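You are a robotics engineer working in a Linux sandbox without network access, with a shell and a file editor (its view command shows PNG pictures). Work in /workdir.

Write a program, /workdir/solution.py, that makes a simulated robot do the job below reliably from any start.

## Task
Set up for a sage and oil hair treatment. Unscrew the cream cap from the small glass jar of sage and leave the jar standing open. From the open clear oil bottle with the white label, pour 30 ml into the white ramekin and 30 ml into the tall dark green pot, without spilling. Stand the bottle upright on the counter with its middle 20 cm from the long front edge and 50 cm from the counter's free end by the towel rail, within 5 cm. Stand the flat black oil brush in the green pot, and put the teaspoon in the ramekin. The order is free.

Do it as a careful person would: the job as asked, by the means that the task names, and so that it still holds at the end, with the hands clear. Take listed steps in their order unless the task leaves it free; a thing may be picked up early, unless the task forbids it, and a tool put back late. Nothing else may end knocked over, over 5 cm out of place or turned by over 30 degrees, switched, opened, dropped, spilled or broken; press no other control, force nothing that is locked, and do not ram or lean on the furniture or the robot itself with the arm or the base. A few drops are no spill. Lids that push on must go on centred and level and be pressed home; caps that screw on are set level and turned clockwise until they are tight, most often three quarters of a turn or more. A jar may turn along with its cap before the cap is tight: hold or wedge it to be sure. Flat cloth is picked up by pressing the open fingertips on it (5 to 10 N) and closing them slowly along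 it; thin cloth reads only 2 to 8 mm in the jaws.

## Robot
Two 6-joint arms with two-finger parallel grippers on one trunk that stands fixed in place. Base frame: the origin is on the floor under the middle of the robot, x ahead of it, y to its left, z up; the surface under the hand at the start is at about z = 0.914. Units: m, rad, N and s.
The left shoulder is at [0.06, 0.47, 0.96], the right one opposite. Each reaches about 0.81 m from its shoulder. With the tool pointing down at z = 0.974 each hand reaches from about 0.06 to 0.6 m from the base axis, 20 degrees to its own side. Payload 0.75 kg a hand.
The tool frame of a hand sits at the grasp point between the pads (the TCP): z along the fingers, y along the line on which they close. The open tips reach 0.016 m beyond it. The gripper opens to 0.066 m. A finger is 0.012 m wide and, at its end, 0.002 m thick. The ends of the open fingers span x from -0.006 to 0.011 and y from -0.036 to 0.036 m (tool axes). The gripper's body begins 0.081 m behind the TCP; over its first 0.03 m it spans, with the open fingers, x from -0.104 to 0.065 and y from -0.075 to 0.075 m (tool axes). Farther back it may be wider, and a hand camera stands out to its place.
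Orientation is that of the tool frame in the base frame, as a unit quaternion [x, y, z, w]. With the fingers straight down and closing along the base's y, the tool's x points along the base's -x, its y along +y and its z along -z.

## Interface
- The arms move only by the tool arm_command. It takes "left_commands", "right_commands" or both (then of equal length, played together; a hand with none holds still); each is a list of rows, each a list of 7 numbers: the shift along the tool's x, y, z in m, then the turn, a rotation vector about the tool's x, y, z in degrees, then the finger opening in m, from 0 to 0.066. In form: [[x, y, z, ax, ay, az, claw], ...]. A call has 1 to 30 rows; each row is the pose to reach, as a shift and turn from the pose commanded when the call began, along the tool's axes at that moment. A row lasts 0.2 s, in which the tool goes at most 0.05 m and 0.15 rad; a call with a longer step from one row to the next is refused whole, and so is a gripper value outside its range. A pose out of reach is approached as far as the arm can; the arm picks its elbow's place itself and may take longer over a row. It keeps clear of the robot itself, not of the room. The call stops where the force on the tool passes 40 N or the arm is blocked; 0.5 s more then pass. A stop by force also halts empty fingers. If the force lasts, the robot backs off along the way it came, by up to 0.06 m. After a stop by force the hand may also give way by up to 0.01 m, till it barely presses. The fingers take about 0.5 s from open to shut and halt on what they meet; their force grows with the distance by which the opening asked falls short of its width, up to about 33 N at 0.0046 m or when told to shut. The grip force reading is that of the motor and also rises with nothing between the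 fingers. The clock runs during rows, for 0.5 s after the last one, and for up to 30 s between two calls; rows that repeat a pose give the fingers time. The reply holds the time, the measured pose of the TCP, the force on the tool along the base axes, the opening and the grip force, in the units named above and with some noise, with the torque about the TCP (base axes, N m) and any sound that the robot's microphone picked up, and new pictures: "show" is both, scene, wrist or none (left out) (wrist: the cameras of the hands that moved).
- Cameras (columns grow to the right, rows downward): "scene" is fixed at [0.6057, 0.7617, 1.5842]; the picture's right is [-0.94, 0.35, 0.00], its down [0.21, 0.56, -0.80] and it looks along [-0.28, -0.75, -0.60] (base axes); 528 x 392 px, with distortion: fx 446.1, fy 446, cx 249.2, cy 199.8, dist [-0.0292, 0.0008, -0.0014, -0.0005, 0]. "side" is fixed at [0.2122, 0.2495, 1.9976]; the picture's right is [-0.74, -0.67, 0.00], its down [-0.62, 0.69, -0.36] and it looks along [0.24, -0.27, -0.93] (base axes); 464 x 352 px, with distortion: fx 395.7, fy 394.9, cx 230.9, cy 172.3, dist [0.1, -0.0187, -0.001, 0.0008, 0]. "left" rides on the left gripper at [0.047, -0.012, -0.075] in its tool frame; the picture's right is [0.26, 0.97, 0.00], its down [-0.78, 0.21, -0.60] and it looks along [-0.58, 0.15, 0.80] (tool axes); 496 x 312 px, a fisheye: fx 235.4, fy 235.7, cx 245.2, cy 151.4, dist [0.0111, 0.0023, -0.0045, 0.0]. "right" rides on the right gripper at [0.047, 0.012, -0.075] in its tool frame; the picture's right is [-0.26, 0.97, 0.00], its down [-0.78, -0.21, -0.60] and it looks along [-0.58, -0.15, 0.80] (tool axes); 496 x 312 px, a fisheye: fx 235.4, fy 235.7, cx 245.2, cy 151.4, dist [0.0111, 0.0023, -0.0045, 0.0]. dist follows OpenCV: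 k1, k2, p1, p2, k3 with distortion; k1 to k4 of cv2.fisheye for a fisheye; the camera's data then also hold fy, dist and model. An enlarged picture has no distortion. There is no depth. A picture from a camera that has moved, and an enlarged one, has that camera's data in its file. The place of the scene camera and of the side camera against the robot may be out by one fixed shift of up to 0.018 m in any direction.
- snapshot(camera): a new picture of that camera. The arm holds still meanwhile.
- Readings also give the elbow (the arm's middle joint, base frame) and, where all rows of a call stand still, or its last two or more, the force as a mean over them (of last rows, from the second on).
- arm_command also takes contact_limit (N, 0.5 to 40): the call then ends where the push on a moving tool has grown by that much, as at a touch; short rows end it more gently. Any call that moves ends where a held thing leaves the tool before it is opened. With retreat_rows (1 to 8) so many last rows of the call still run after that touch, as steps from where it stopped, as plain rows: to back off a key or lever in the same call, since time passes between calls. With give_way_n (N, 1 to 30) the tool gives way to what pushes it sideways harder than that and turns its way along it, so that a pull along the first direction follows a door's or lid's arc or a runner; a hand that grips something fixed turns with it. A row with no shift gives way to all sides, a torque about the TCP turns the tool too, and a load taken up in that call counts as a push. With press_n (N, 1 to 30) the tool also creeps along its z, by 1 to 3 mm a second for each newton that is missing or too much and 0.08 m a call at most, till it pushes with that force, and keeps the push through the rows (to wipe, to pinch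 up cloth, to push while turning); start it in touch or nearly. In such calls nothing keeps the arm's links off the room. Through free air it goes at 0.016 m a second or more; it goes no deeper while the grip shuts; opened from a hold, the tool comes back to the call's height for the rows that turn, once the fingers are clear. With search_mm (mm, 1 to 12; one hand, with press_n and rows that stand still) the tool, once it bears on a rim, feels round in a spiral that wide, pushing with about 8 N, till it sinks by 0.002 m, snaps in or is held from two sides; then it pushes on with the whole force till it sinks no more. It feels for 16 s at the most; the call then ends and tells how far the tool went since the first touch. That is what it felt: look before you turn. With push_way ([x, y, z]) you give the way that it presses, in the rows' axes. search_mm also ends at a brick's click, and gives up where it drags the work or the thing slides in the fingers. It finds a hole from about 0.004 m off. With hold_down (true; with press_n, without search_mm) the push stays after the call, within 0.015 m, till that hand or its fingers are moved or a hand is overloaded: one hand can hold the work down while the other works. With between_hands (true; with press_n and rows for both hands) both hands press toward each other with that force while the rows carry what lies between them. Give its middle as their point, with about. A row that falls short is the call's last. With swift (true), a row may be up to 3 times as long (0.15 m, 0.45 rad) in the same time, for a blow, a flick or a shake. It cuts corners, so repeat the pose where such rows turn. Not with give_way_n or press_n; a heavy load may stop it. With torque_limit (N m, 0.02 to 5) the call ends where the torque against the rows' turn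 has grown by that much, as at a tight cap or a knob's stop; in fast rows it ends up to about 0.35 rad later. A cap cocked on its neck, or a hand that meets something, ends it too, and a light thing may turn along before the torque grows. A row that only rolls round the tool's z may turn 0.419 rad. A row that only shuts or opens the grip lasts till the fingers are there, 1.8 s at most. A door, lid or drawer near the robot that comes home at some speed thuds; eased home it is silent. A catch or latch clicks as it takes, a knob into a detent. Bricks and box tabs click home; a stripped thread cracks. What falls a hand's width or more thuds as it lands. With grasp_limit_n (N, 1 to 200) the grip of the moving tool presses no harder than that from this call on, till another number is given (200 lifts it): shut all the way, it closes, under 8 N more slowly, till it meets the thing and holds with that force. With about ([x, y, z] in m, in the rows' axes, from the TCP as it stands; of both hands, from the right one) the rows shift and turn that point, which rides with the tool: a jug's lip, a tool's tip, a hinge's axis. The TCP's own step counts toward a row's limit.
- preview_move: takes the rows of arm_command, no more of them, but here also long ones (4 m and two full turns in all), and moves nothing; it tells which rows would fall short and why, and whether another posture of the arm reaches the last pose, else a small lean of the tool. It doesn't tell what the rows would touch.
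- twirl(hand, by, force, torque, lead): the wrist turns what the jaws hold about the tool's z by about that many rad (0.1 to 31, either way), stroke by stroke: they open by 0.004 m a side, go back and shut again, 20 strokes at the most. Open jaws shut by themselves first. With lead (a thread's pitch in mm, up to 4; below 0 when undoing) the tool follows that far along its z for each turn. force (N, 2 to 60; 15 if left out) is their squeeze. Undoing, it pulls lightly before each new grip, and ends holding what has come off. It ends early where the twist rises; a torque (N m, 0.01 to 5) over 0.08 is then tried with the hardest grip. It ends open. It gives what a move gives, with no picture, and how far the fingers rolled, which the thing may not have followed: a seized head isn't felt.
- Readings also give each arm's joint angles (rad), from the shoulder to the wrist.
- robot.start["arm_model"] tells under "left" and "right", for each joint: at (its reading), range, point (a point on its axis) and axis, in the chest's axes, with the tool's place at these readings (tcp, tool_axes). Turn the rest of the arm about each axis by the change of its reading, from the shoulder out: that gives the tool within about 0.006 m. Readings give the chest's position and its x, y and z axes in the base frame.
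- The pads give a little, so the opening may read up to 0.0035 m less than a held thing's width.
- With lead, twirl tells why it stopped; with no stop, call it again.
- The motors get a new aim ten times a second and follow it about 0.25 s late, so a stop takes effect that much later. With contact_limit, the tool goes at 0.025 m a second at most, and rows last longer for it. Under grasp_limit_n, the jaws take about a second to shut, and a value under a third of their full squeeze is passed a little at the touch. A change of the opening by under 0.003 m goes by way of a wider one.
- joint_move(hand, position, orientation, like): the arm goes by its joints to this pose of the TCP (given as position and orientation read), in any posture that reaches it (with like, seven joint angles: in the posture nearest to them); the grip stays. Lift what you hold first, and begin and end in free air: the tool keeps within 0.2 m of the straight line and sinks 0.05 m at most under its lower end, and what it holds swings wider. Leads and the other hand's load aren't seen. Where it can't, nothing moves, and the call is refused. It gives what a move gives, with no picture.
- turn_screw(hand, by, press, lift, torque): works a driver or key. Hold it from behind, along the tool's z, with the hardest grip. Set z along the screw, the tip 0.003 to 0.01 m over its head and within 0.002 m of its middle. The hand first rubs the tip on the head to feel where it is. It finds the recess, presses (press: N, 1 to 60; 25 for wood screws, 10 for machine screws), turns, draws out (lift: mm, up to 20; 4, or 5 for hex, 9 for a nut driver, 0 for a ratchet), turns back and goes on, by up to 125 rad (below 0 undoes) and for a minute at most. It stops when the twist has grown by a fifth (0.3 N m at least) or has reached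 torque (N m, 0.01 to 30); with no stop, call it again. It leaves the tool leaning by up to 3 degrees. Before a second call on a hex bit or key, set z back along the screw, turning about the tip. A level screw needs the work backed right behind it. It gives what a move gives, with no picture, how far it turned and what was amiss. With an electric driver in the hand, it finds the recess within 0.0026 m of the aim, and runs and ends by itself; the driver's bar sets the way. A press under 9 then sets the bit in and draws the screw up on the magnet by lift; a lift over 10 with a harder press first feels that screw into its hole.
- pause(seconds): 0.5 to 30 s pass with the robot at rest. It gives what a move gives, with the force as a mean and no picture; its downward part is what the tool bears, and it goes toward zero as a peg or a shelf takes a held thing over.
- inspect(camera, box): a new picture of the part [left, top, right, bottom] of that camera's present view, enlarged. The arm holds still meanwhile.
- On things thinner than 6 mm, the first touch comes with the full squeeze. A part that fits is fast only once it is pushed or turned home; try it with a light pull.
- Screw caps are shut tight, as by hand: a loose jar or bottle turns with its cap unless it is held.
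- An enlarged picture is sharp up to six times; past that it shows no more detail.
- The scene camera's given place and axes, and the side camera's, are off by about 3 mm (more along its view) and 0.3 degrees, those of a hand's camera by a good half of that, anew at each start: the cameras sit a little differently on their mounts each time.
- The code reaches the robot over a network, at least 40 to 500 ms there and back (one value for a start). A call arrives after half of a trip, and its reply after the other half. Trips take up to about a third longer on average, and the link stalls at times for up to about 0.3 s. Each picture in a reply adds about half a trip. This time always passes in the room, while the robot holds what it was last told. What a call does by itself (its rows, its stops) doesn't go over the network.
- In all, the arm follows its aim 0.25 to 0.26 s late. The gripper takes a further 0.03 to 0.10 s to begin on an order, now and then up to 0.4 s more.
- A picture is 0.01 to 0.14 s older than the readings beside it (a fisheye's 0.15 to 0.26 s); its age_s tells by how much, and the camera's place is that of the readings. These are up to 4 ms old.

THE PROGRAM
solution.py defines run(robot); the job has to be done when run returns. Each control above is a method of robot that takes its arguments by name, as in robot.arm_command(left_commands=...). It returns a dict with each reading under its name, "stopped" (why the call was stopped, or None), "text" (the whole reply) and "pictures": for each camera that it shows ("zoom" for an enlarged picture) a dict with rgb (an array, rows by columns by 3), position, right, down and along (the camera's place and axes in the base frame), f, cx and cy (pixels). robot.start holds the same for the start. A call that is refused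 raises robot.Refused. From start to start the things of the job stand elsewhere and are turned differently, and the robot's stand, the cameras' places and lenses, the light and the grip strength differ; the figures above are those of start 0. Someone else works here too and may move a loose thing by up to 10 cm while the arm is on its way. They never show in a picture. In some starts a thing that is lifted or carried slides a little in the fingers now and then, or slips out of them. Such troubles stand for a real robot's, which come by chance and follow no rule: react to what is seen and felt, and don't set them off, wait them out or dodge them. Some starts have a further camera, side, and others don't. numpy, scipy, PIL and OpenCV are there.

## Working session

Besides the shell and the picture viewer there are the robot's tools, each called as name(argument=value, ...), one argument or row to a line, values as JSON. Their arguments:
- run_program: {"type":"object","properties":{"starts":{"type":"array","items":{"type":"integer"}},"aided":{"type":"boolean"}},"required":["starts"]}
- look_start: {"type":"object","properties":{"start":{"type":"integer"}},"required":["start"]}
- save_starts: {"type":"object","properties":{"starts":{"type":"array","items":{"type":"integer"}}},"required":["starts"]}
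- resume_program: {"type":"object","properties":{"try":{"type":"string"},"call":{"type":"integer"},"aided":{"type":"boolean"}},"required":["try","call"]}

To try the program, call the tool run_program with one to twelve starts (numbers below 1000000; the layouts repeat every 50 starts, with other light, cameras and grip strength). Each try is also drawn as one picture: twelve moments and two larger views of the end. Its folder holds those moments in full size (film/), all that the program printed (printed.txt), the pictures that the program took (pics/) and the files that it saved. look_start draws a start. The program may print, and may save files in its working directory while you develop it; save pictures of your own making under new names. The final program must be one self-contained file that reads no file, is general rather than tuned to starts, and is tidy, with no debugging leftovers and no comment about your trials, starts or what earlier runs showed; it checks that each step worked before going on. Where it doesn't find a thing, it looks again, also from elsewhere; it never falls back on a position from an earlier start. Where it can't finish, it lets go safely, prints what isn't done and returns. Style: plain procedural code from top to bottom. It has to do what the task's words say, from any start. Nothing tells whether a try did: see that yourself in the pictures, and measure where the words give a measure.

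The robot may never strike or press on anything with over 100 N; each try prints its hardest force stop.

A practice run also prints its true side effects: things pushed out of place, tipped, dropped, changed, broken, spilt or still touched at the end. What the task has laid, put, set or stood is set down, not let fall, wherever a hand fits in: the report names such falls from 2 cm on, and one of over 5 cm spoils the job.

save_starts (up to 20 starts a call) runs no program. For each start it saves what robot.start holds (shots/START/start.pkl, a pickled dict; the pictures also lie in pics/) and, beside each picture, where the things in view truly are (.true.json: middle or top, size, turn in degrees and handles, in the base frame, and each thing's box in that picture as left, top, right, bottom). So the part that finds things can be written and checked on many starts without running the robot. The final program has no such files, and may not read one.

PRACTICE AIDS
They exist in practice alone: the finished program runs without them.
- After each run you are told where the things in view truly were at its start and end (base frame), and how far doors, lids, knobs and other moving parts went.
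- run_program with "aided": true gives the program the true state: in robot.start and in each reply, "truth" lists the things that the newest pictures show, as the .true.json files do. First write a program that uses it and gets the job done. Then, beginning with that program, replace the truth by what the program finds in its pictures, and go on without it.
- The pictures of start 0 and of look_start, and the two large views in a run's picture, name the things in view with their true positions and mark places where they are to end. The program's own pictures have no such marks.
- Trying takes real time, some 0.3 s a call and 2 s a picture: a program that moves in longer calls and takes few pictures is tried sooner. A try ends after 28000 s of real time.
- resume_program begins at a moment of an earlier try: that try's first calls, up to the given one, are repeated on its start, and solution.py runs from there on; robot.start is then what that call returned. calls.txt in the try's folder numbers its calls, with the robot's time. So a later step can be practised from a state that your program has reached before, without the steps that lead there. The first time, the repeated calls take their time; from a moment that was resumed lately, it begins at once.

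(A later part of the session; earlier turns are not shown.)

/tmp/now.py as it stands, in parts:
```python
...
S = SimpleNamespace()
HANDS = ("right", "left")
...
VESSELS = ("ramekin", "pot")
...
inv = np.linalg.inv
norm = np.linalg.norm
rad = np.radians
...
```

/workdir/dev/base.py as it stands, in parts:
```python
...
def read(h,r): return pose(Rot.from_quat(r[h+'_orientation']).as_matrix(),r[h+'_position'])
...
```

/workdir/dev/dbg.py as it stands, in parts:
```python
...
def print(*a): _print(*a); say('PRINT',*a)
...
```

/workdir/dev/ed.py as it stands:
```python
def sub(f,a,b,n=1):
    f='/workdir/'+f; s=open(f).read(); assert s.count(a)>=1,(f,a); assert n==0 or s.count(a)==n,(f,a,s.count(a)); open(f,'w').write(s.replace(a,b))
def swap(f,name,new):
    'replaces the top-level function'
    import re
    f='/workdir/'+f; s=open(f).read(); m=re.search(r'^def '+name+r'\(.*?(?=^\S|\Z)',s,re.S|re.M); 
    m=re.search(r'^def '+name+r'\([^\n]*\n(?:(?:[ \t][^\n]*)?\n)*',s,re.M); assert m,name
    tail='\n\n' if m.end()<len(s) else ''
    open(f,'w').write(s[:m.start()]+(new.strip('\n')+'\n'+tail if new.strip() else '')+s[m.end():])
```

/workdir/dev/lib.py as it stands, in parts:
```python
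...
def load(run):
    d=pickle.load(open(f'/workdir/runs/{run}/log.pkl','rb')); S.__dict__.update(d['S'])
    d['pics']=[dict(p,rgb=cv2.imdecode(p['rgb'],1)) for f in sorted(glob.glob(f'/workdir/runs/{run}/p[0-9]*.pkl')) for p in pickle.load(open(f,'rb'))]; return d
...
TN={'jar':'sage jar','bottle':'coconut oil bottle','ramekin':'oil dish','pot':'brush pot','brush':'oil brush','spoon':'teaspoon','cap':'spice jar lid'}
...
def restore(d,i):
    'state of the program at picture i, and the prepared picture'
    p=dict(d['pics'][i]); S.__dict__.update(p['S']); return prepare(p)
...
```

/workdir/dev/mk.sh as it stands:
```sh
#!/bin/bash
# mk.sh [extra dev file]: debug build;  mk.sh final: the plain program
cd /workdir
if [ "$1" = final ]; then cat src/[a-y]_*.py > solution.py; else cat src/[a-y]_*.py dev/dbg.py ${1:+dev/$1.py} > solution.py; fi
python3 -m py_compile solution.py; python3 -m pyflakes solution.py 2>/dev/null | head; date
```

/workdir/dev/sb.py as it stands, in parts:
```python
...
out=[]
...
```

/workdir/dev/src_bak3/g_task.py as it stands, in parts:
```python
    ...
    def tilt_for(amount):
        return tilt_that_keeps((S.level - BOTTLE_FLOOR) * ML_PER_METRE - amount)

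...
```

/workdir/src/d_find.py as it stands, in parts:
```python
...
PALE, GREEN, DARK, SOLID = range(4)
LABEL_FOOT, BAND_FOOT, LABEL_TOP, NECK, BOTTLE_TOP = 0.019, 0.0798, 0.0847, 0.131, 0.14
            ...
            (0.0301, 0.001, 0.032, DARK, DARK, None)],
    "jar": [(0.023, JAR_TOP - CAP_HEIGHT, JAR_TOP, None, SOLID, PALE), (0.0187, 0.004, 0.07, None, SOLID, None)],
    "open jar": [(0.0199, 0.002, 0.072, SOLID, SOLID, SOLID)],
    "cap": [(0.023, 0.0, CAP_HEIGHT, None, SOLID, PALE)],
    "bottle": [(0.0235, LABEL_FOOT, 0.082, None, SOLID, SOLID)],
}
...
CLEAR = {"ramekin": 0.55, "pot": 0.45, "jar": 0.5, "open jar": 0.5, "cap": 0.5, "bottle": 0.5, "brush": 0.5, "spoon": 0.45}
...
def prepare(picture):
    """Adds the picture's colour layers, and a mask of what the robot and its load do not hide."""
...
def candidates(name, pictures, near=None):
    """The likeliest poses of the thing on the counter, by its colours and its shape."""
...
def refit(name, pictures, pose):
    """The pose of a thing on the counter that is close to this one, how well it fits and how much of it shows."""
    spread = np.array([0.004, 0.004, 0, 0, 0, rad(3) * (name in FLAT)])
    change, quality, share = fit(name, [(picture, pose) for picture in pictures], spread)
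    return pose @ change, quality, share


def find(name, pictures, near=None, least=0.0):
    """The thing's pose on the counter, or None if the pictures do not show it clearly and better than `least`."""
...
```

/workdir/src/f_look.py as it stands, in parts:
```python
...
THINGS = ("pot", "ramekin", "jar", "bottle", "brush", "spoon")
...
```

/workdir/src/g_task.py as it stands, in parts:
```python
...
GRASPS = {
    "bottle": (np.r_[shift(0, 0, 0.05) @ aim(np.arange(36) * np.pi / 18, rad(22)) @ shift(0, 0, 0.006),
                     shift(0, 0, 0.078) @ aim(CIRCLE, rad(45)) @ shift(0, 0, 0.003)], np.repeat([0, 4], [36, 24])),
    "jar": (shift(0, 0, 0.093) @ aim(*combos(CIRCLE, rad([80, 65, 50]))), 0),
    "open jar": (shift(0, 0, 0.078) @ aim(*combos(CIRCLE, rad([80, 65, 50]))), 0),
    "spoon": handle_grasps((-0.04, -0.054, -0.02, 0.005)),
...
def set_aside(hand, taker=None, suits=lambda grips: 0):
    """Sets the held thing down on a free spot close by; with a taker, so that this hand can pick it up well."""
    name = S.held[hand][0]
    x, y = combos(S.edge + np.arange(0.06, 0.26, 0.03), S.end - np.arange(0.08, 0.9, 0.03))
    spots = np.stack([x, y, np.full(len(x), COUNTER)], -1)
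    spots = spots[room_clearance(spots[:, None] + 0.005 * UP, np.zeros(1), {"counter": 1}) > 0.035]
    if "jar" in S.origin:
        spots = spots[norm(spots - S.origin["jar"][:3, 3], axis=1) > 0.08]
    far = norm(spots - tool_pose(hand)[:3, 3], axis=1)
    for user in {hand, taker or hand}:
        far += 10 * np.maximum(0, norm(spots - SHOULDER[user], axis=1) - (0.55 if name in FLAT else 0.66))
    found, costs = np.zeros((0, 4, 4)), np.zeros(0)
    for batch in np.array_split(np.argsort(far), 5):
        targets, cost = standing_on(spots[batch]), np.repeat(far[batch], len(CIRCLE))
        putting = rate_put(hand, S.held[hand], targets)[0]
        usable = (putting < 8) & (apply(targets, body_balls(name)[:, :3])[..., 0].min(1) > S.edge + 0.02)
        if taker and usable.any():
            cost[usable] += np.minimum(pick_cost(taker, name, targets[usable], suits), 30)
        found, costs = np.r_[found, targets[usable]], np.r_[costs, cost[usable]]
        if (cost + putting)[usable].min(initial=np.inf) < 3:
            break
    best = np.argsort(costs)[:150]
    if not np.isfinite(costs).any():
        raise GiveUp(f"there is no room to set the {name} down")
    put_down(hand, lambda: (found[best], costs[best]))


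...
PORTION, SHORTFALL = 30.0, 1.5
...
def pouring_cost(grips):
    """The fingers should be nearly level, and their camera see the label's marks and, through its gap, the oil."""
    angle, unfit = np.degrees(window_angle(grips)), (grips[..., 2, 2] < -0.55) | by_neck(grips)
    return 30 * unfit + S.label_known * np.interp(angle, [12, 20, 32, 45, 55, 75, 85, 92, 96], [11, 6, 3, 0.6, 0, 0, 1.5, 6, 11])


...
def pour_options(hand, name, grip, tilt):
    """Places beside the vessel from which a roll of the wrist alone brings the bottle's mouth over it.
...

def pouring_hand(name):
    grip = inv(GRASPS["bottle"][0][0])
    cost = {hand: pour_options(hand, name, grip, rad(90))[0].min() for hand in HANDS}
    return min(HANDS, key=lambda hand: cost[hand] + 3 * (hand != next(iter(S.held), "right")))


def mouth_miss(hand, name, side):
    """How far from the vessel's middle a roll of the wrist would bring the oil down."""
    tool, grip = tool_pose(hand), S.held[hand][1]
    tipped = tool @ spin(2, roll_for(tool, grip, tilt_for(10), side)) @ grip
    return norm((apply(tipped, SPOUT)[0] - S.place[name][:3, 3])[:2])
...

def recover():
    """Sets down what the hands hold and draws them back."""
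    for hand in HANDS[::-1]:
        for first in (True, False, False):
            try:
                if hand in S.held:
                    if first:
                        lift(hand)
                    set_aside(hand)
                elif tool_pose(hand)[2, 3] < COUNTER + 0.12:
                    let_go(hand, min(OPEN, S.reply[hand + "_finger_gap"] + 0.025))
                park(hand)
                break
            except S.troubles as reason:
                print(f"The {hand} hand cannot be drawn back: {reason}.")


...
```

```bash
cd /workdir && python3 - <<'E'
exec(open('/workdir/dev/ed.py').read())
sub('src/d_find.py','(0.0187, 0.004, 0.07, None, SOLID, None)]','(0.0199, 0.002, 0.055, None, SOLID, None)]')
sub('src/d_find.py','"bottle": [(0.0235, LABEL_FOOT,','"bottle": [(0.024, LABEL_FOOT,')
E
cat > dev/survey_check.py <<'E'
# replays the survey's search for the things on logged runs: quality of the true candidate and of the best false one
exec(open('/workdir/dev/lib.py').read())
from multiprocessing import Pool
def one(run):
    d=load(os.path.basename(run)); idx=[p['i'] for p in d['pics'] if 'survey' in p['why']]
    views=[i for i in idx if d['pics'][i]['camera'] in HANDS and d['pics'][i]['pose'][2,2]<-.6]
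    fixed=[i for i in idx if i>max(j for j in idx if d['pics'][j]['camera'] in HANDS)]
    P=[restore(d,i) for i in views+fixed]; T=d['pics'][idx[-1]]['truth']; S.place={}; out={}
    for name in THINGS:
        good,bad=0,0
        for pose,score in candidates(name,P):
            pose,q,sh=refit(name,P,pose)
            if sh>.3:
                if norm(pose[:2,3]-T[TN[name]]['centre'][:2])<.018: good=max(good,q)
                else: bad=max(bad,q)
        pose=find(name,P); ok=pose is not None and norm(pose[:2,3]-T[TN[name]]['centre'][:2])<.018
        if pose is not None: S.place[name]=pose
        out[name]=(good,bad,ok)
    return run[-3:],out
cv2.setNumThreads(1)
R=Pool(os.cpu_count()).map(one,sorted(glob.glob(f'/workdir/runs/{sys.argv[1]}*')))
for name in THINGS:
    A=np.array([r[1][name] for r in R]); print(name,CLEAR[name],'true',np.sort(A[:,0])[:4].round(2),'med %.2f'%np.median(A[:,0]),'false',np.sort(A[:,1])[-4:].round(2),'wrong',[r[0] for r in R if not r[1][name][2]])
E
OMP_NUM_THREADS=1 python3 dev/survey_check.py '02[1-4]'
cat > /tmp/s10.py <<'E'
exec(open('/workdir/dev/lib.py').read())
from multiprocessing import Pool
O=pickle.load(open('/tmp/oj.pkl','rb'))
def one(o):
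    run,P,t=o; Q=[]
    for p in P: S.__dict__.update(p['S']); Q.append(prepare(dict(p)))
    if 'open jar' not in S.place or P[-1]['camera'] in HANDS: return None
    known=S.place.pop('open jar'); good=bad=0
    for pose,score in candidates('open jar',Q,known):
        pose,q,sh=refit('open jar',Q,pose)
        if sh>.3:
            if norm(pose[:2,3]-t['centre'][:2])<.018: good=max(good,q)
            else: bad=max(bad,q)
    return refit('jar',Q,known)[1],good,bad
cv2.setNumThreads(1)
A=np.array([r for r in Pool(2).map(one,O) if r]); print(len(A),'closed model',np.sort(A[:,0])[-5:],'true',np.sort(A[:,1])[:8],'false',np.sort(A[:,2])[-5:])
d=load('024_start398')
for group in ((141,142,143,144),(145,146),(151,152,153),(151,152),(143,)):
    P=[restore(d,i) for i in group]; S.place.pop('open jar',None)
    print(group,[round(refit('open jar',P,pose)[1],2) for pose,score in candidates('open jar',P,S.lost['open jar'])])
E
OMP_NUM_THREADS=1 python3 /tmp/s10.py
```

```text
pot 0.45 true [0.68 0.7  0.72 0.76] med 0.79 false [0. 0. 0. 0.] wrong []
ramekin 0.55 true [0.86 0.88 0.89 0.9 ] med 0.92 false [0. 0. 0. 0.] wrong []
jar 0.5 true [0.69 0.71 0.75 0.78] med 0.86 false [0.   0.   0.   0.17] wrong []
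bottle 0.5 true [0.66 0.7  0.71 0.71] med 0.77 false [0.47 0.47 0.48 0.55] wrong []
brush 0.5 true [0.86 0.86 0.86 0.86] med 0.88 false [0.67 0.67 0.69 0.7 ] wrong []
spoon 0.45 true [0.75 0.77 0.78 0.79] med 0.85 false [0.49 0.5  0.66 0.66] wrong []
101 closed model [0.3933 0.3948 0.3964 0.4007 0.4524] true [0.     0.5604 0.5662 0.569  0.572  0.5728 0.5768 0.5771] false [0.3465 0.3568 0.3727 0.3912 0.4905]
(141, 142, 143, 144) [np.float64(0.41), np.float64(0.39), np.float64(0.33)]
(145, 146) [np.float64(0.35), np.float64(0.36), np.float64(0.27)]
(151, 152, 153) [np.float64(0.14), np.float64(0.32), np.float64(0.26)]
(151, 152) [np.float64(0.15), np.float64(0.16), np.float64(0.23)]
(143,) [np.float64(0.33), np.float64(0.17), np.float64(0.3)]
```

```bash
cd /workdir && python3 - <<'E'
exec(open('/workdir/dev/ed.py').read())
sub('src/g_task.py','''        spots = spots[norm(spots - S.origin["jar"][:3, 3], axis=1) > 0.08]
''','''        way_back = np.linspace(S.origin["jar"], S.place.get("open jar", S.origin["jar"]), 10)[:, :3, 3]
        spots = spots[norm(spots[:, None] - way_back, axis=-1).min(1) > 0.08]
''')
swap('src/g_task.py','pouring_hand','''
def pouring_hand(name):
    """The hand that pours into the vessel with the most ease; the one that has the bottle keeps it if it can."""
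    def cost(hand):
        grip = S.held[hand][1] if hand in S.held and pouring_cost(S.held[hand][1]) < 9 else inv(GRASPS["bottle"][0][0])
        tilt = tilt_for(PORTION) if S.oil else rad(86)
        return pour_options(hand, name, grip, tilt)[0].min() + 3 * (hand != next(iter(S.held), "right"))

    return min(HANDS, key=cost)
''')
sub('src/g_task.py','''    recover()
    print("Not done: "''','''    recover()
    print("Poured, by the level in the bottle: " + ", ".join(f"{S.poured[name]:.1f} ml into the {name}" for name in VESSELS) + ".")
    print("Not done: "''')
E
cat dev/plan.py | head -80; cat dev/pl.sh
```

```text
# kinematic dry run of the task layer with perfect perception: python3 dev/plan.py first last [verbose]
exec(open('/workdir/dev/lib.py').read())
import time,io,contextlib,traceback
class Fake:
    class Refused(Exception): pass
    def __init__(s):
        s.start=pickle.load(open('/workdir/shots/0/start.pkl','rb'))
        s.r={k:v for k,v in s.start.items() if k not in('pictures','arm_model')}; s.r['text']=''; s.calls=0; s.width=.04
        s.q={h:np.array(s.r[h+'_joint angles'])[[0,1,3,4,5,6]]*JOINT_SIGN[h] for h in HANDS}
    def arm_command(s,**kw):
        s.calls+=1
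        for h in HANDS:
            rows=kw.get(h+'_commands')
            if not rows: continue
            assert len(rows)<=30
            T0=links(SHOULDER[h],s.q[h])[2]; P=T0
            for row in rows:
                T=T0@twist(np.r_[row[:3],np.radians(row[3:6])]); d=untwist(inv(P)@T); P=T
                assert norm(d[:3])<=.05 and norm(d[3:])<=.15,d
                s.q[h]=nearest(solve_links(SHOULDER[h],T),s.q[h]); assert not np.isnan(s.q[h]).any()
            s.r=dict(s.r); q=s.q[h]*JOINT_SIGN[h]; s.r[h+'_joint angles']=[q[0],q[1],0,*q[2:]]; s.r[h+'_position']=T[:3,3]; s.r[h+'_orientation']=Rotation.from_matrix(T[:3,:3]).as_quat()
            s.r[h+'_finger_gap']=rows[-1][6] or s.width; s.r['clock']+=.2*len(rows)+.5
        return s.r
    def pause(s,seconds): s.r['clock']+=seconds; return s.r
    def twirl(s,**kw): s.r['clock']+=20; return s.r
DEAD_BAND=DEAD_BAND*1e-9
def sag(q): return np.zeros(6)
def survey():
    S.edge,S.end=L['edge'],L['end']
    for k,(x,y,yaw) in L['place'].items(): S.place[k]=shift(x,y,COUNTER)@spin(2,yaw*(k!='bottle'))
    if n>=50:
        rng=np.random.default_rng(n+1000); S.edge+=rng.normal(-.005,.004); S.end+=rng.normal(-.004,.002); d=np.r_[rng.normal(0,.004,2),0]
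        for k in S.place: S.place[k]=shift(d+np.r_[rng.normal(0,.002,2),0])@S.place[k]
        for h in HANDS: S.error[h]=np.r_[rng.normal(0,1,6)*rad([.5,.5,.3,1.5,1.5,2]),rng.normal(0,.002,3)]
    if n>=100:
        k=THINGS[rng.integers(6)]; old=S.place.pop(k)
        for _ in range(200):
            a,r=rng.uniform(0,6.28),rng.uniform(.03,.1); new=shift(r*np.cos(a),r*np.sin(a),0)@old; b=placed_balls(k,new)
            if room_clearance(b[:,:3],b[:,3],{'counter':1})>.008 and (b[:,0]-b[:,3]).min()>S.edge and (b[:,1]+b[:,3]).max()<S.end and (b[:,0]+b[:,3]).max()<S.edge+.3: break
        else: new=old
        S.place[k]=new; EV.append(f'[{k} {((new-old)[:2,3]*1000).round()}]')
def look_at(name,hand):
    S.robot.width=WIDTH[name]-.002
    if name=='bottle' and not S.label_known: S.label_known=True; S.place[name]=S.place[name]@spin(2,YAW)
def look_in_hand(hand): pass
def look_over(): pass
def hand_picture(hand): pass
def close_ups(pose): return []
def track(name,p): return True
def read_oil(hand,p,least,most):
    left=120 if S.oil is None else (least+most)/2 if S.filling else S.oil
    if S.filling: S.poured[S.filling]+=S.oil-left
    S.oil,S.filling=left,None
def touch_down(hand,pose): glide(hand,pose)
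def leaning_in(name,v,p): return S.place[name],1
def check_place(n,p=()): pass
def see_bristles(h,p): return True
if os.environ.get('ONLY'):
    _att=attempt
    def attempt(text,step,*a,**k):
        if text.startswith('stand the bottle'): S.place['bottle']=shift(bottle_goal())
        return _att(text,step,*a,**k) if os.environ['ONLY'] in text or 'survey' in text else True
_reach=reach
def reach(hand,plan,look,claw=None):
    n=[0]
    def lk(): n[0]+=1; look()
    b,q=_reach(hand,plan,lk,claw); who=sys._getframe(1).f_code.co_name
    if who=='hover': who=sys._getframe(3).f_code.co_name
    if who=='grasp': who='g_'+sys._getframe(1).f_locals['name']
    if n[0]: EV.append(f"{hand[0].upper()}{who[:9]}:{plan()[0][b]:.1f}"+'*'*(n[0]-1)); 
    if VERB: print(hand,who,np.degrees(q[[0,-1]]).round())
    return b,q
VERB=len(sys.argv)>3
for n in range(int(sys.argv[1]),int(sys.argv[2])+1):
    L=layouts()[n%50]; YAW=np.random.default_rng(n).uniform(0,6.28) if n>=50 else L['place']['bottle'][2]; EV=[]; t0=time.time(); out=io.StringIO(); vars(S).clear(); R=Fake()
    try:
        with contextlib.redirect_stdout(sys.stdout if VERB else out): run(R)
    except Exception: EV.append(traceback.format_exc()[-500:])
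    print(n,f"{R.r['clock']:.0f}s {time.time()-t0:.0f}c",' '.join(EV),' '.join(dict.fromkeys(out.getvalue().split('\n')))[:300],flush=True)
export OMP_NUM_THREADS=1 OPENBLAS_NUM_THREADS=1; cd /workdir
o=${1:-0}
(timeout 570 python3 dev/plan.py $o $((o+24)) > v/o1.txt 2>&1) & timeout 570 python3 dev/plan.py $((o+25)) $((o+49)) > v/o2.txt 2>&1; wait; cat v/o1.txt v/o2.txt > v/plan.txt
python3 - <<'E'
import re,collections,numpy as np
D=collections.defaultdict(list); T=[]
for l in open('/workdir/v/plan.txt'):
    m=re.match(r'(\d+) (\d+)s (\d+)c',l)
    if not m: print(l[:200].rstrip()); continue
    T.append([int(m[2]),int(m[3])])
    for k,c in re.findall(r' ([RL]\w+):(-?[\d.]+)',l): D[k].append((float(c),int(m[1])))
    if 'While' in l or 'Trace' in l: print(m[1],re.sub(r'While trying to |Not done[^.]*\.','',l[l.find('While') if 'While' in l else 0:])[:200].rstrip())
print(np.percentile(T,[0,50,100],axis=0).T)
for k in sorted(D): v=sorted(D[k]); print(k.ljust(11),len(v),v[len(v)//2][0],v[-4:])
E
```

```bash
cd /workdir && cp v/plan.txt v/plan_old.txt; sed -i 's/timeout 570/timeout 2400/g' dev/pl.sh && sed -i 's/Not done\[^.\]\*\\\./Not done[^.]*\\.|Poured.*pot\\./' dev/pl.sh && bash dev/pl.sh 50
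```

```text
Still running in the background as job /tmp/bash_jobs.1000/103d3e99c52b (pid 15367).
```

```bash
cd /workdir && cat /tmp/bash_jobs.1000/103d3e99c52b/stdout /tmp/bash_jobs.1000/103d3e99c52b/stderr
```

```text
[[316.  341.5 418. ]
 [ 21.   32.5  44. ]]
Lg_bottle   27 0.8 [(8.9, 73), (11.8, 87), (12.8, 99), (14.5, 98)]
Lg_brush    55 0.2 [(3.5, 57), (3.5, 83), (5.4, 56), (6.0, 66)]
Lg_jar      50 1.2 [(1.8, 55), (1.8, 81), (2.3, 61), (2.3, 74)]
Lg_spoon    15 1.5 [(2.6, 77), (3.1, 59), (3.3, 75), (4.7, 81)]
Lpour       34 1.8 [(4.6, 99), (4.7, 64), (4.9, 89), (5.5, 65)]
Lset_aside  19 2.0 [(2.2, 96), (4.4, 87), (6.6, 96), (31.3, 82)]
Lstand_bot  14 2.2 [(2.7, 84), (3.2, 68), (3.3, 99), (4.7, 60)]
Lstow       64 0.0 [(1.2, 84), (1.3, 73), (2.1, 75), (2.3, 77)]
Rg_bottle   61 1.1 [(11.8, 79), (11.8, 84), (11.8, 85), (12.0, 74)]
Rg_jar      100 0.0 [(0.4, 82), (0.5, 55), (0.5, 81), (0.7, 61)]
Rg_spoon    37 1.6 [(3.4, 99), (4.0, 89), (5.6, 79), (6.1, 64)]
Rpour       66 4.1 [(5.6, 63), (5.6, 74), (6.4, 79), (7.4, 72)]
Rreturn_ja  50 0.0 [(0.0, 98), (0.0, 99), (0.4, 94), (1.2, 65)]
Rset_aside  76 0.6 [(4.2, 63), (4.2, 89), (7.9, 55), (8.3, 93)]
Rstand_bot  36 0.8 [(1.4, 72), (1.5, 96), (2.8, 86), (5.6, 83)]
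Rstow       36 1.1 [(2.7, 97), (3.0, 99), (3.7, 89), (4.3, 64)]
Rtake_cap_  50 1.7 [(4.1, 82), (4.2, 55), (4.3, 81), (6.4, 61)]
```

```bash
cd /workdir && bash dev/mk.sh
```

```text
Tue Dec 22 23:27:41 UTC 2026
```

run_program(
  starts=[405,411,422,432,437,443,448,449],
  aided=true,
)

```text
start 405: the program ran to its end; ended at 892 s after 532 calls; force stops 0; side effects: none; picture: runs/025_start405/film.png
truly, at the start (base frame, m): sage jar middle [0.494, -0.121, 0.961], turned -63.0 degrees; coconut oil bottle middle [0.616, -0.177, 0.984], turned 71.0 degrees; oil dish middle [0.587, 0.095, 0.937], turned -82.0 degrees; brush pot middle [0.617, 0.229, 0.964], turned -66.0 degrees; counter front top [0.535, -0.35, 0.914], turned -180.0 degrees; oil brush middle [0.584, 0.345, 0.918], turned 159.0 degrees; teaspoon middle [0.484, 0.119, 0.921], turned -77.0 degrees; spice jar lid middle [0.494, -0.121, 1.005], turned -63.0 degrees
truly, at the end (base frame, m): sage jar middle [0.495, -0.122, 0.961], turned -63.0 degrees; coconut oil bottle middle [0.597, -0.074, 0.984], turned -26.0 degrees; oil dish middle [0.587, 0.095, 0.937], turned -82.0 degrees; brush pot middle [0.617, 0.229, 0.964], turned -66.0 degrees; counter front top [0.535, -0.35, 0.914], turned -180.0 degrees; oil brush middle [0.635, 0.243, 1.013], turned -141.0 degrees; teaspoon middle [0.574, 0.065, 0.956], turned 56.0 degrees; spice jar lid middle [0.513, -0.223, 0.922], turned -123.0 degrees
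truly, parts that move: pink clip lever turns from 0 (shut) to 34 (open) degrees: -0 at the start, -0 to -0 on the way, -0 at the end; black clip lever turns from 0 (shut) to 34 (open) degrees: -0 at the start, -0 to -0 on the way, -0 at the end; teal clip lever turns from 0 (shut) to 34 (open) degrees: -0 at the start, -0 to -0 on the way, -0 at the end; brown claw clip wing turns from 0 (shut) to 58 (open) degrees: -0 at the start, -0 to -0 on the way, -0 at the end; top end chest drawer slides from 0 (shut) to 455 (open) mm: 0 at the start, 0 to 0 on the way, 0 at the end; curling iron clamp turns from 0 (shut) to 24 (open) degrees: -0 at the start, -0 to -0 on the way, -0 at the end; curling iron dial turns from 0 (shut) to 240 (open) degrees: 0 at the start, 0 to 0 on the way, 0 at the end
Poured, by the level in the bottle: 29.8 ml into the ramekin, 29.9 ml into the pot.
All done.

start 411: the program ran to its end; ended at 783 s after 633 calls; force stops 0; side effects: none; picture: runs/025_start411/film.png
truly, at the start (base frame, m): sage jar middle [0.504, -0.2, 0.961], turned 10.0 degrees; coconut oil bottle middle [0.614, -0.163, 0.984], turned -62.0 degrees; oil dish middle [0.494, 0.078, 0.937], turned 87.0 degrees; brush pot middle [0.613, -0.026, 0.964], turned 14.0 degrees; counter front top [0.535, -0.45, 0.914], turned -180.0 degrees; oil brush middle [0.617, 0.223, 0.918], turned -21.0 degrees; teaspoon middle [0.472, -0.062, 0.921], turned 56.0 degrees; spice jar lid middle [0.504, -0.2, 1.005], turned 10.0 degrees
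truly, at the end (base frame, m): sage jar middle [0.504, -0.199, 0.961], turned 9.0 degrees; coconut oil bottle middle [0.606, -0.185, 0.984], turned -110.0 degrees; oil dish middle [0.494, 0.078, 0.937], turned 87.0 degrees; brush pot middle [0.613, -0.026, 0.964], turned 14.0 degrees; counter front top [0.535, -0.45, 0.914], turned -180.0 degrees; oil brush middle [0.609, -0.003, 1.013], turned -79.0 degrees; teaspoon middle [0.51, 0.047, 0.957], turned 118.0 degrees; spice jar lid middle [0.512, -0.289, 0.922], turned -45.0 degrees
truly, parts that move: black clip lever turns from 0 (shut) to 34 (open) degrees: -0 at the start, -0 to -0 on the way, -0 at the end; pink clip lever turns from 0 (shut) to 34 (open) degrees: -0 at the start, -0 to -0 on the way, -0 at the end; teal clip lever turns from 0 (shut) to 34 (open) degrees: -0 at the start, -0 to -0 on the way, -0 at the end; top end chest drawer slides from 0 (shut) to 455 (open) mm: 0 at the start, 0 to 0 on the way, 0 at the end; curling iron clamp turns from 0 (shut) to 24 (open) degrees: -0 at the start, -0 to -0 on the way, -0 at the end; brown claw clip wing turns from 0 (shut) to 58 (open) degrees: -0 at the start, -0 to -0 on the way, -0 at the end; second end chest drawer slides from 0 (shut) to 455 (open) mm: 0 at the start, 0 to 0 on the way, 0 at the end; curling iron dial turns from 0 (shut) to 240 (open) degrees: 0 at the start, 0 to 0 on the way, 0 at the end
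While trying to stand the brush in the pot: the brush does not find the pot's opening.
Poured, by the level in the bottle: 29.3 ml into the ramekin, 29.1 ml into the pot.
All done.

start 422: the program ran to its end; ended at 778 s after 400 calls; force stops 0; side effects: none; picture: runs/025_start422/film.png
truly, at the start (base frame, m): sage jar middle [0.374, -0.196, 0.961], turned -128.0 degrees; coconut oil bottle middle [0.453, -0.223, 0.984], turned -21.0 degrees; oil dish middle [0.49, -0.107, 0.937], turned -4.0 degrees; brush pot middle [0.425, -0.004, 0.964], turned 154.0 degrees; counter front top [0.385, -0.5, 0.914], turned -180.0 degrees; oil brush middle [0.395, 0.135, 0.918], turned 6.0 degrees; teaspoon middle [0.304, -0.026, 0.921], turned -138.0 degrees; spice jar lid middle [0.374, -0.196, 1.005], turned -128.0 degrees; pink clip lever middle [0.62, -0.35, 0.929], turned to -0.0 degrees (shut 0.0, open 34.0); elastic hair tie middle [0.634, -0.441, 0.916]; sectioning clip middle [0.62, -0.35, 0.922], turned -172.0 degrees; hair lock middle [0.71, -0.507, 1.224]; hair lock middle [0.71, -0.517, 1.217]; hair lock middle [0.71, -0.528, 1.212]; hair lock middle [0.71, -0.539, 1.208]; hair lock middle [0.71, -0.55, 1.213]
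truly, at the end (base frame, m): sage jar middle [0.374, -0.195, 0.961], turned -139.0 degrees; coconut oil bottle middle [0.459, -0.222, 0.984], turned -109.0 degrees; oil dish middle [0.49, -0.107, 0.937], turned -4.0 degrees; brush pot middle [0.424, -0.004, 0.964], turned 154.0 degrees; counter front top [0.385, -0.5, 0.914], turned -180.0 degrees; oil brush middle [0.415, -0.025, 1.013], turned 65.0 degrees; teaspoon middle [0.52, -0.117, 0.956], turned 160.0 degrees; spice jar lid middle [0.301, -0.255, 0.922], turned -173.0 degrees
truly, parts that move: pink clip lever turns from 0 (shut) to 34 (open) degrees: -0 at the start, -0 to -0 on the way, -0 at the end; black clip lever turns from 0 (shut) to 34 (open) degrees: -0 at the start, -0 to -0 on the way, -0 at the end; teal clip lever turns from 0 (shut) to 34 (open) degrees: -0 at the start, -0 to -0 on the way, -0 at the end; top end chest drawer slides from 0 (shut) to 455 (open) mm: 0 at the start, 0 to 0 on the way, 0 at the end; curling iron clamp turns from 0 (shut) to 24 (open) degrees: -0 at the start, -0 to -0 on the way, -0 at the end; curling iron dial turns from 0 (shut) to 240 (open) degrees: 0 at the start, 0 to 0 on the way, 0 at the end; brown claw clip wing turns from 0 (shut) to 58 (open) degrees: -0 at the start, -0 to -0 on the way, -0 at the end; second end chest drawer slides from 0 (shut) to 455 (open) mm: 0 at the start, 0 to 0 on the way, 0 at the end
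While trying to stand the brush in the pot: the brush has been moved.
Poured, by the level in the bottle: 31.5 ml into the ramekin, 33.6 ml into the pot.
All done.

start 432: the program ran to its end; ended at 999 s after 630 calls; force stops 0; side effects: none; picture: runs/025_start432/film.png
truly, at the start (base frame, m): sage jar middle [0.555, -0.303, 0.961], turned 172.0 degrees; coconut oil bottle middle [0.601, -0.09, 0.984], turned -1.0 degrees; oil dish middle [0.489, -0.009, 0.937], turned 38.0 degrees; brush pot middle [0.593, 0.125, 0.964], turned -12.0 degrees; counter front top [0.535, -0.45, 0.914], turned -180.0 degrees; oil brush middle [0.569, 0.23, 0.918], turned 160.0 degrees; teaspoon middle [0.477, -0.154, 0.921], turned -54.0 degrees; spice jar lid middle [0.555, -0.303, 1.005], turned 172.0 degrees
truly, at the end (base frame, m): sage jar middle [0.552, -0.304, 0.961], turned -177.0 degrees; coconut oil bottle middle [0.596, -0.174, 0.984], turned 3.0 degrees; oil dish middle [0.489, -0.009, 0.937], turned 38.0 degrees; brush pot middle [0.593, 0.125, 0.964], turned -12.0 degrees; counter front top [0.535, -0.45, 0.914], turned -180.0 degrees; oil brush middle [0.598, 0.102, 1.013], turned 104.0 degrees; teaspoon middle [0.486, 0.025, 0.957], turned -79.0 degrees; spice jar lid middle [0.454, -0.325, 0.922], turned 135.0 degrees
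truly, parts that move: black clip lever turns from 0 (shut) to 34 (open) degrees: -0 at the start, -0 to -0 on the way, -0 at the end; pink clip lever turns from 0 (shut) to 34 (open) degrees: -0 at the start, -0 to -0 on the way, -0 at the end; teal clip lever turns from 0 (shut) to 34 (open) degrees: -0 at the start, -0 to -0 on the way, -0 at the end; top end chest drawer slides from 0 (shut) to 455 (open) mm: 0 at the start, 0 to 0 on the way, 0 at the end; curling iron clamp turns from 0 (shut) to 24 (open) degrees: -0 at the start, -0 to -0 on the way, -0 at the end; brown claw clip wing turns from 0 (shut) to 58 (open) degrees: -0 at the start, -0 to -0 on the way, -0 at the end; second end chest drawer slides from 0 (shut) to 455 (open) mm: 0 at the start, 0 to 0 on the way, 0 at the end; curling iron dial turns from 0 (shut) to 240 (open) degrees: 0 at the start, 0 to 0 on the way, 0 at the end
While trying to stand the brush in the pot: the brush has been moved.
Poured, by the level in the bottle: 29.4 ml into the ramekin, 28.9 ml into the pot.
All done.

start 437: the program ran to its end; ended at 648 s after 386 calls; force stops 1, the hardest at 40 N; side effects: none; picture: runs/025_start437/film.png
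truly, at the start (base frame, m): sage jar middle [0.465, -0.243, 0.961], turned -70.0 degrees; coconut oil bottle middle [0.462, -0.052, 0.984], turned 180.0 degrees; oil dish middle [0.511, 0.073, 0.937], turned -88.0 degrees; brush pot middle [0.326, 0.161, 0.964], turned -168.0 degrees; counter front top [0.385, -0.4, 0.914], turned -180.0 degrees; oil brush middle [0.423, 0.282, 0.918], turned 172.0 degrees; teaspoon middle [0.325, -0.033, 0.921], turned -65.0 degrees; spice jar lid middle [0.465, -0.243, 1.005], turned -70.0 degrees; hair lock middle [0.71, -0.461, 1.213]; hair lock middle [0.71, -0.472, 1.214]; hair lock middle [0.71, -0.45, 1.213]; hair lock middle [0.71, -0.439, 1.208]; hair lock middle [0.71, -0.483, 1.218]; hair lock middle [0.71, -0.493, 1.222]; hair lock middle [0.71, -0.428, 1.212]; hair lock middle [0.71, -0.417, 1.217]
truly, at the end (base frame, m): sage jar middle [0.464, -0.244, 0.961], turned -70.0 degrees; coconut oil bottle middle [0.447, -0.122, 0.984], turned 147.0 degrees; oil dish middle [0.511, 0.073, 0.937], turned -88.0 degrees; brush pot middle [0.326, 0.161, 0.964], turned -168.0 degrees; counter front top [0.385, -0.4, 0.914], turned -180.0 degrees; oil brush middle [0.347, 0.171, 1.013], turned -156.0 degrees; teaspoon middle [0.506, 0.044, 0.955], turned 82.0 degrees; spice jar lid middle [0.308, -0.214, 0.922], turned -95.0 degrees
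truly, parts that move: pink clip lever turns from 0 (shut) to 34 (open) degrees: -0 at the start, -0 to -0 on the way, -0 at the end; black clip lever turns from 0 (shut) to 34 (open) degrees: -0 at the start, -0 to -0 on the way, -0 at the end; teal clip lever turns from 0 (shut) to 34 (open) degrees: -0 at the start, -0 to -0 on the way, -0 at the end; brown claw clip wing turns from 0 (shut) to 58 (open) degrees: -0 at the start, -0 to -0 on the way, -0 at the end; curling iron clamp turns from 0 (shut) to 24 (open) degrees: -0 at the start, -0 to -0 on the way, -0 at the end; curling iron dial turns from 0 (shut) to 240 (open) degrees: 0 at the start, 0 to 0 on the way, 0 at the end; top end chest drawer slides from 0 (shut) to 455 (open) mm: 0 at the start, 0 to 0 on the way, 0 at the end
Poured, by the level in the bottle: 29.4 ml into the ramekin, 28.5 ml into the pot.
All done.

start 443: the program ran to its end; ended at 709 s after 449 calls; force stops 0; side effects: none; picture: runs/025_start443/film.png
truly, at the start (base frame, m): sage jar middle [0.458, -0.196, 0.961], turned 163.0 degrees; coconut oil bottle middle [0.486, -0.016, 0.984], turned 130.0 degrees; oil dish middle [0.408, 0.118, 0.937], turned -125.0 degrees; brush pot middle [0.534, 0.175, 0.964], turned -105.0 degrees; counter front top [0.435, -0.4, 0.914], turned -180.0 degrees; oil brush middle [0.385, 0.275, 0.918], turned -179.0 degrees; teaspoon middle [0.365, -0.04, 0.921], turned 104.0 degrees; spice jar lid middle [0.458, -0.196, 1.005], turned 163.0 degrees
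truly, at the end (base frame, m): sage jar middle [0.457, -0.199, 0.961], turned 152.0 degrees; coconut oil bottle middle [0.501, -0.124, 0.984], turned 102.0 degrees; oil dish middle [0.408, 0.118, 0.937], turned -125.0 degrees; brush pot middle [0.534, 0.175, 0.964], turned -105.0 degrees; counter front top [0.435, -0.4, 0.914], turned -180.0 degrees; oil brush middle [0.551, 0.159, 1.013], turned 139.0 degrees; teaspoon middle [0.392, 0.087, 0.957], turned 59.0 degrees; spice jar lid middle [0.358, -0.211, 0.922], turned 112.0 degrees
truly, parts that move: pink clip lever turns from 0 (shut) to 34 (open) degrees: -0 at the start, -0 to -0 on the way, -0 at the end; black clip lever turns from 0 (shut) to 34 (open) degrees: -0 at the start, -0 to -0 on the way, -0 at the end; teal clip lever turns from 0 (shut) to 34 (open) degrees: -0 at the start, -0 to -0 on the way, -0 at the end; brown claw clip wing turns from 0 (shut) to 58 (open) degrees: -0 at the start, -0 to -0 on the way, -0 at the end; curling iron clamp turns from 0 (shut) to 24 (open) degrees: -0 at the start, -0 to -0 on the way, -0 at the end; top end chest drawer slides from 0 (shut) to 455 (open) mm: 0 at the start, 0 to 0 on the way, 0 at the end; curling iron dial turns from 0 (shut) to 240 (open) degrees: 0 at the start, 0 to 0 on the way, 0 at the end; second end chest drawer slides from 0 (shut) to 455 (open) mm: 0 at the start, 0 to 0 on the way, 0 at the end
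Poured, by the level in the bottle: 29.1 ml into the ramekin, 29.8 ml into the pot.
All done.

start 448: the program ran to its end; ended at 815 s after 469 calls; force stops 0; side effects: none; picture: runs/025_start448/film.png
truly, at the start (base frame, m): sage jar middle [0.495, -0.253, 0.961], turned -52.0 degrees; coconut oil bottle middle [0.549, -0.045, 0.984], turned -61.0 degrees; oil dish middle [0.57, 0.05, 0.937], turned 180.0 degrees; brush pot middle [0.541, 0.168, 0.964], turned 62.0 degrees; counter front top [0.485, -0.4, 0.914], turned -180.0 degrees; oil brush middle [0.398, 0.244, 0.918], turned 62.0 degrees; teaspoon middle [0.426, -0.006, 0.921], turned 79.0 degrees; spice jar lid middle [0.495, -0.253, 1.005], turned -52.0 degrees
truly, at the end (base frame, m): sage jar middle [0.496, -0.251, 0.961], turned -62.0 degrees; coconut oil bottle middle [0.549, -0.119, 0.984], turned -61.0 degrees; oil dish middle [0.57, 0.05, 0.937], turned -180.0 degrees; brush pot middle [0.541, 0.168, 0.964], turned 62.0 degrees; counter front top [0.485, -0.4, 0.914], turned -180.0 degrees; oil brush middle [0.545, 0.145, 1.013], turned 100.0 degrees; teaspoon middle [0.489, 0.041, 0.921], turned 75.0 degrees; spice jar lid middle [0.407, -0.268, 0.922], turned -103.0 degrees
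truly, parts that move: pink clip lever turns from 0 (shut) to 34 (open) degrees: -0 at the start, -0 to -0 on the way, -0 at the end; black clip lever turns from 0 (shut) to 34 (open) degrees: -0 at the start, -0 to -0 on the way, -0 at the end; teal clip lever turns from 0 (shut) to 34 (open) degrees: -0 at the start, -0 to -0 on the way, -0 at the end; brown claw clip wing turns from 0 (shut) to 58 (open) degrees: -0 at the start, -0 to -0 on the way, -0 at the end; top end chest drawer slides from 0 (shut) to 455 (open) mm: 0 at the start, 0 to 0 on the way, 0 at the end; curling iron clamp turns from 0 (shut) to 24 (open) degrees: -0 at the start, -0 to -0 on the way, -0 at the end
While trying to pour 30 ml into the ramekin: the left hand has no room or reach.
While trying to put the teaspoon in the ramekin: the right hand has no room or reach.
While trying to put the teaspoon in the ramekin: the right hand has no room or reach.
While trying to put the teaspoon in the ramekin: the right hand has no room or reach.
While trying to put the teaspoon in the ramekin: the right hand has no room or reach.
While trying to put the teaspoon in the ramekin: the right hand has no room or reach.
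While trying to put the teaspoon in the ramekin: the right hand has no room or reach.
While trying to put the teaspoon in the ramekin: the right hand has no room or reach.
Poured, by the level in the bottle: 30.7 ml into the ramekin, 29.2 ml into the pot.
Not done: put the teaspoon in the ramekin.

start 449: the program ran to its end; ended at 600 s after 407 calls; force stops 0; side effects: none; picture: runs/025_start449/film.png
truly, at the start (base frame, m): sage jar middle [0.51, -0.363, 0.961], turned -156.0 degrees; coconut oil bottle middle [0.512, -0.102, 0.984], turned 136.0 degrees; oil dish middle [0.552, 0.017, 0.937], turned 6.0 degrees; brush pot middle [0.49, 0.132, 0.964], turned -15.0 degrees; counter front top [0.435, -0.45, 0.914], turned -180.0 degrees; oil brush middle [0.366, 0.231, 0.918], turned 110.0 degrees; teaspoon middle [0.375, -0.06, 0.921], turned -150.0 degrees; spice jar lid middle [0.51, -0.363, 1.005], turned -156.0 degrees
truly, at the end (base frame, m): sage jar middle [0.512, -0.364, 0.961], turned -156.0 degrees; coconut oil bottle middle [0.498, -0.161, 0.984], turned 117.0 degrees; oil dish middle [0.552, 0.017, 0.937], turned 6.0 degrees; brush pot middle [0.49, 0.132, 0.964], turned -15.0 degrees; counter front top [0.435, -0.45, 0.914], turned -180.0 degrees; oil brush middle [0.494, 0.109, 1.013], turned 100.0 degrees; teaspoon middle [0.577, 0.001, 0.955], turned 137.0 degrees
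truly, parts that move: black clip lever turns from 0 (shut) to 34 (open) degrees: -0 at the start, -0 to -0 on the way, -0 at the end; pink clip lever turns from 0 (shut) to 34 (open) degrees: -0 at the start, -0 to -0 on the way, -0 at the end; teal clip lever turns from 0 (shut) to 34 (open) degrees: -0 at the start, -0 to -0 on the way, -0 at the end; curling iron clamp turns from 0 (shut) to 24 (open) degrees: -0 at the start, -0 to -0 on the way, -0 at the end; curling iron dial turns from 0 (shut) to 240 (open) degrees: 0 at the start, 0 to 0 on the way, 0 at the end; brown claw clip wing turns from 0 (shut) to 58 (open) degrees: -0 at the start, -0 to -0 on the way, -0 at the end; top end chest drawer slides from 0 (shut) to 455 (open) mm: 0 at the start, 0 to 0 on the way, 0 at the end
Poured, by the level in the bottle: 29.2 ml into the ramekin, 30.5 ml into the pot.
All done.
```

```bash
cd /workdir && python3 dev/judge.py 025 | cut -c1-200
```

```text
025_start405 bottle 5 tilt 0 | brush 23 z1.013 | spoon 33 z0.956 | cap z0.922 | jar 1 | F 34 | {'ramekin': 29.8, 'pot': 29.9} True
      [532 p175 t885] PRINT Poured, by the level in the bottle: 29.8 ml into the ramekin, 29.9 ml into the pot.
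025_start411 bottle 16 tilt 0 | brush 23 z1.013 | spoon 35 z0.957 | cap z0.922 | jar 1 | F 38 | {'ramekin': 29.3, 'pot': 29.1} True
      [471 p153 t626] BRISTLES False d[0.0, 0.0, 0.0] r[-0.0, 0.0, -0.0] true[-3, 8, 3] yaw-1 tilt102/101 end [  3. -10.  82.]
      [488 p160 t639] BRISTLES False d[-0.0, -0.0, 0.0] r[-0.0, 0.0, 0.0] true[-2, 7, 0] yaw1 tilt101/100 end [ 2. -6. 83.]
      [517 p167 t664] BRISTLES False d[-0.0, -0.0, 0.0] r[0.0, -0.0, -0.0] true[-2, 8, -1] yaw2 tilt100/99 end [ 2. -2. 79.]
      [518 p167 t666] PRINT While trying to stand the brush in the pot: the brush does not find the pot's opening.
      [577 p185 t735] BRISTLES False d[-0.0, -0.0, 0.0] r[-0.0, 0.0, 0.0] true[-2, 10, 3] yaw3 tilt101/101 end [ 4. -5. 84.]
      [590 p192 t745] BRISTLES False d[-0.0, 0.0, 0.0] r[0.0, 0.0, -0.0] true[-2, 11, 4] yaw1 tilt101/102 end [ 4. -6. 80.]
      [633 p211 t780] PRINT Poured, by the level in the bottle: 29.3 ml into the ramekin, 29.1 ml into the pot.
025_start422 bottle 9 tilt 0 | brush 23 z1.013 | spoon 32 z0.956 | cap z0.922 | jar 1 | F 29 | {'ramekin': 31.5, 'pot': 33.6} False
      [351 p99 t694] PRINT While trying to stand the brush in the pot: the brush has been moved.
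      [400 p114 t774] PRINT Poured, by the level in the bottle: 31.5 ml into the ramekin, 33.6 ml into the pot.
025_start432 bottle 6 tilt 0 | brush 24 z1.013 | spoon 34 z0.957 | cap z0.922 | jar 3 | F 31 | {'ramekin': 29.4, 'pot': 28.9} True
      [527 p160 t846] PRINT While trying to stand the brush in the pot: the brush has been moved.
      [630 p194 t993] PRINT Poured, by the level in the bottle: 29.4 ml into the ramekin, 28.9 ml into the pot.
025_start437 bottle 4 tilt 0 | brush 23 z1.013 | spoon 29 z0.955 | cap z0.922 | jar 1 | F 36 | {'ramekin': 29.4, 'pot': 28.5} True
      [293 p99 t512] REPLY arm_command stopped in row 1 (right hand): the force on the tool passed its limit at 40 N (the readings are from after the stop); the commanded pose 
      [386 p139 t642] PRINT Poured, by the level in the bottle: 29.4 ml into the ramekin, 28.5 ml into the pot.
025_start443 bottle 4 tilt 0 | brush 23 z1.013 | spoon 35 z0.957 | cap z0.922 | jar 3 | F 33 | {'ramekin': 29.1, 'pot': 29.8} False
      [449 p112 t707] PRINT Poured, by the level in the bottle: 29.1 ml into the ramekin, 29.8 ml into the pot.
025_start448 bottle 1 tilt 0 | brush 23 z1.013 | spoon 81 z0.921 | cap z0.922 | jar 2 | F 32 | {'ramekin': 30.7, 'pot': 29.2} False
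      [39 p20 t95] PRINT While trying to pour 30 ml into the ramekin: the left hand has no room or reach.
      [245 p70 t434] look_over MOVED spoon d[43.0, -78.2, 0.0] r[0.0, 0.0, 37.2] true[26, -20, 0] yaw41 tilt0/1
      [282 p78 t492] PRINT While trying to put the teaspoon in the ramekin: the right hand has no room or reach.
      [283 p79 t492] PRINT While trying to put the teaspoon in the ramekin: the right hand has no room or reach.
      [284 p80 t492] PRINT While trying to put the teaspoon in the ramekin: the right hand has no room or reach.
      [285 p81 t492] PRINT While trying to put the teaspoon in the ramekin: the right hand has no room or reach.
      [286 p82 t492] PRINT While trying to put the teaspoon in the ramekin: the right hand has no room or reach.
      [465 p125 t804] PRINT While trying to put the teaspoon in the ramekin: the right hand has no room or reach.
      [466 p126 t804] PRINT While trying to put the teaspoon in the ramekin: the right hand has no room or reach.
      [469 p129 t804] PRINT Poured, by the level in the bottle: 30.7 ml into the ramekin, 29.2 ml into the pot.
      [469 p129 t804] PRINT Not done: put the teaspoon in the ramekin.
025_start449 bottle 9 tilt 0 | brush 23 z1.013 | spoon 30 z0.955 | cap z0.922 | jar 2 | F 35 | {'ramekin': 29.2, 'pot': 30.5} False
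      [407 p107 t599] PRINT Poured, by the level in the bottle: 29.2 ml into the ramekin, 30.5 ml into the pot.
```

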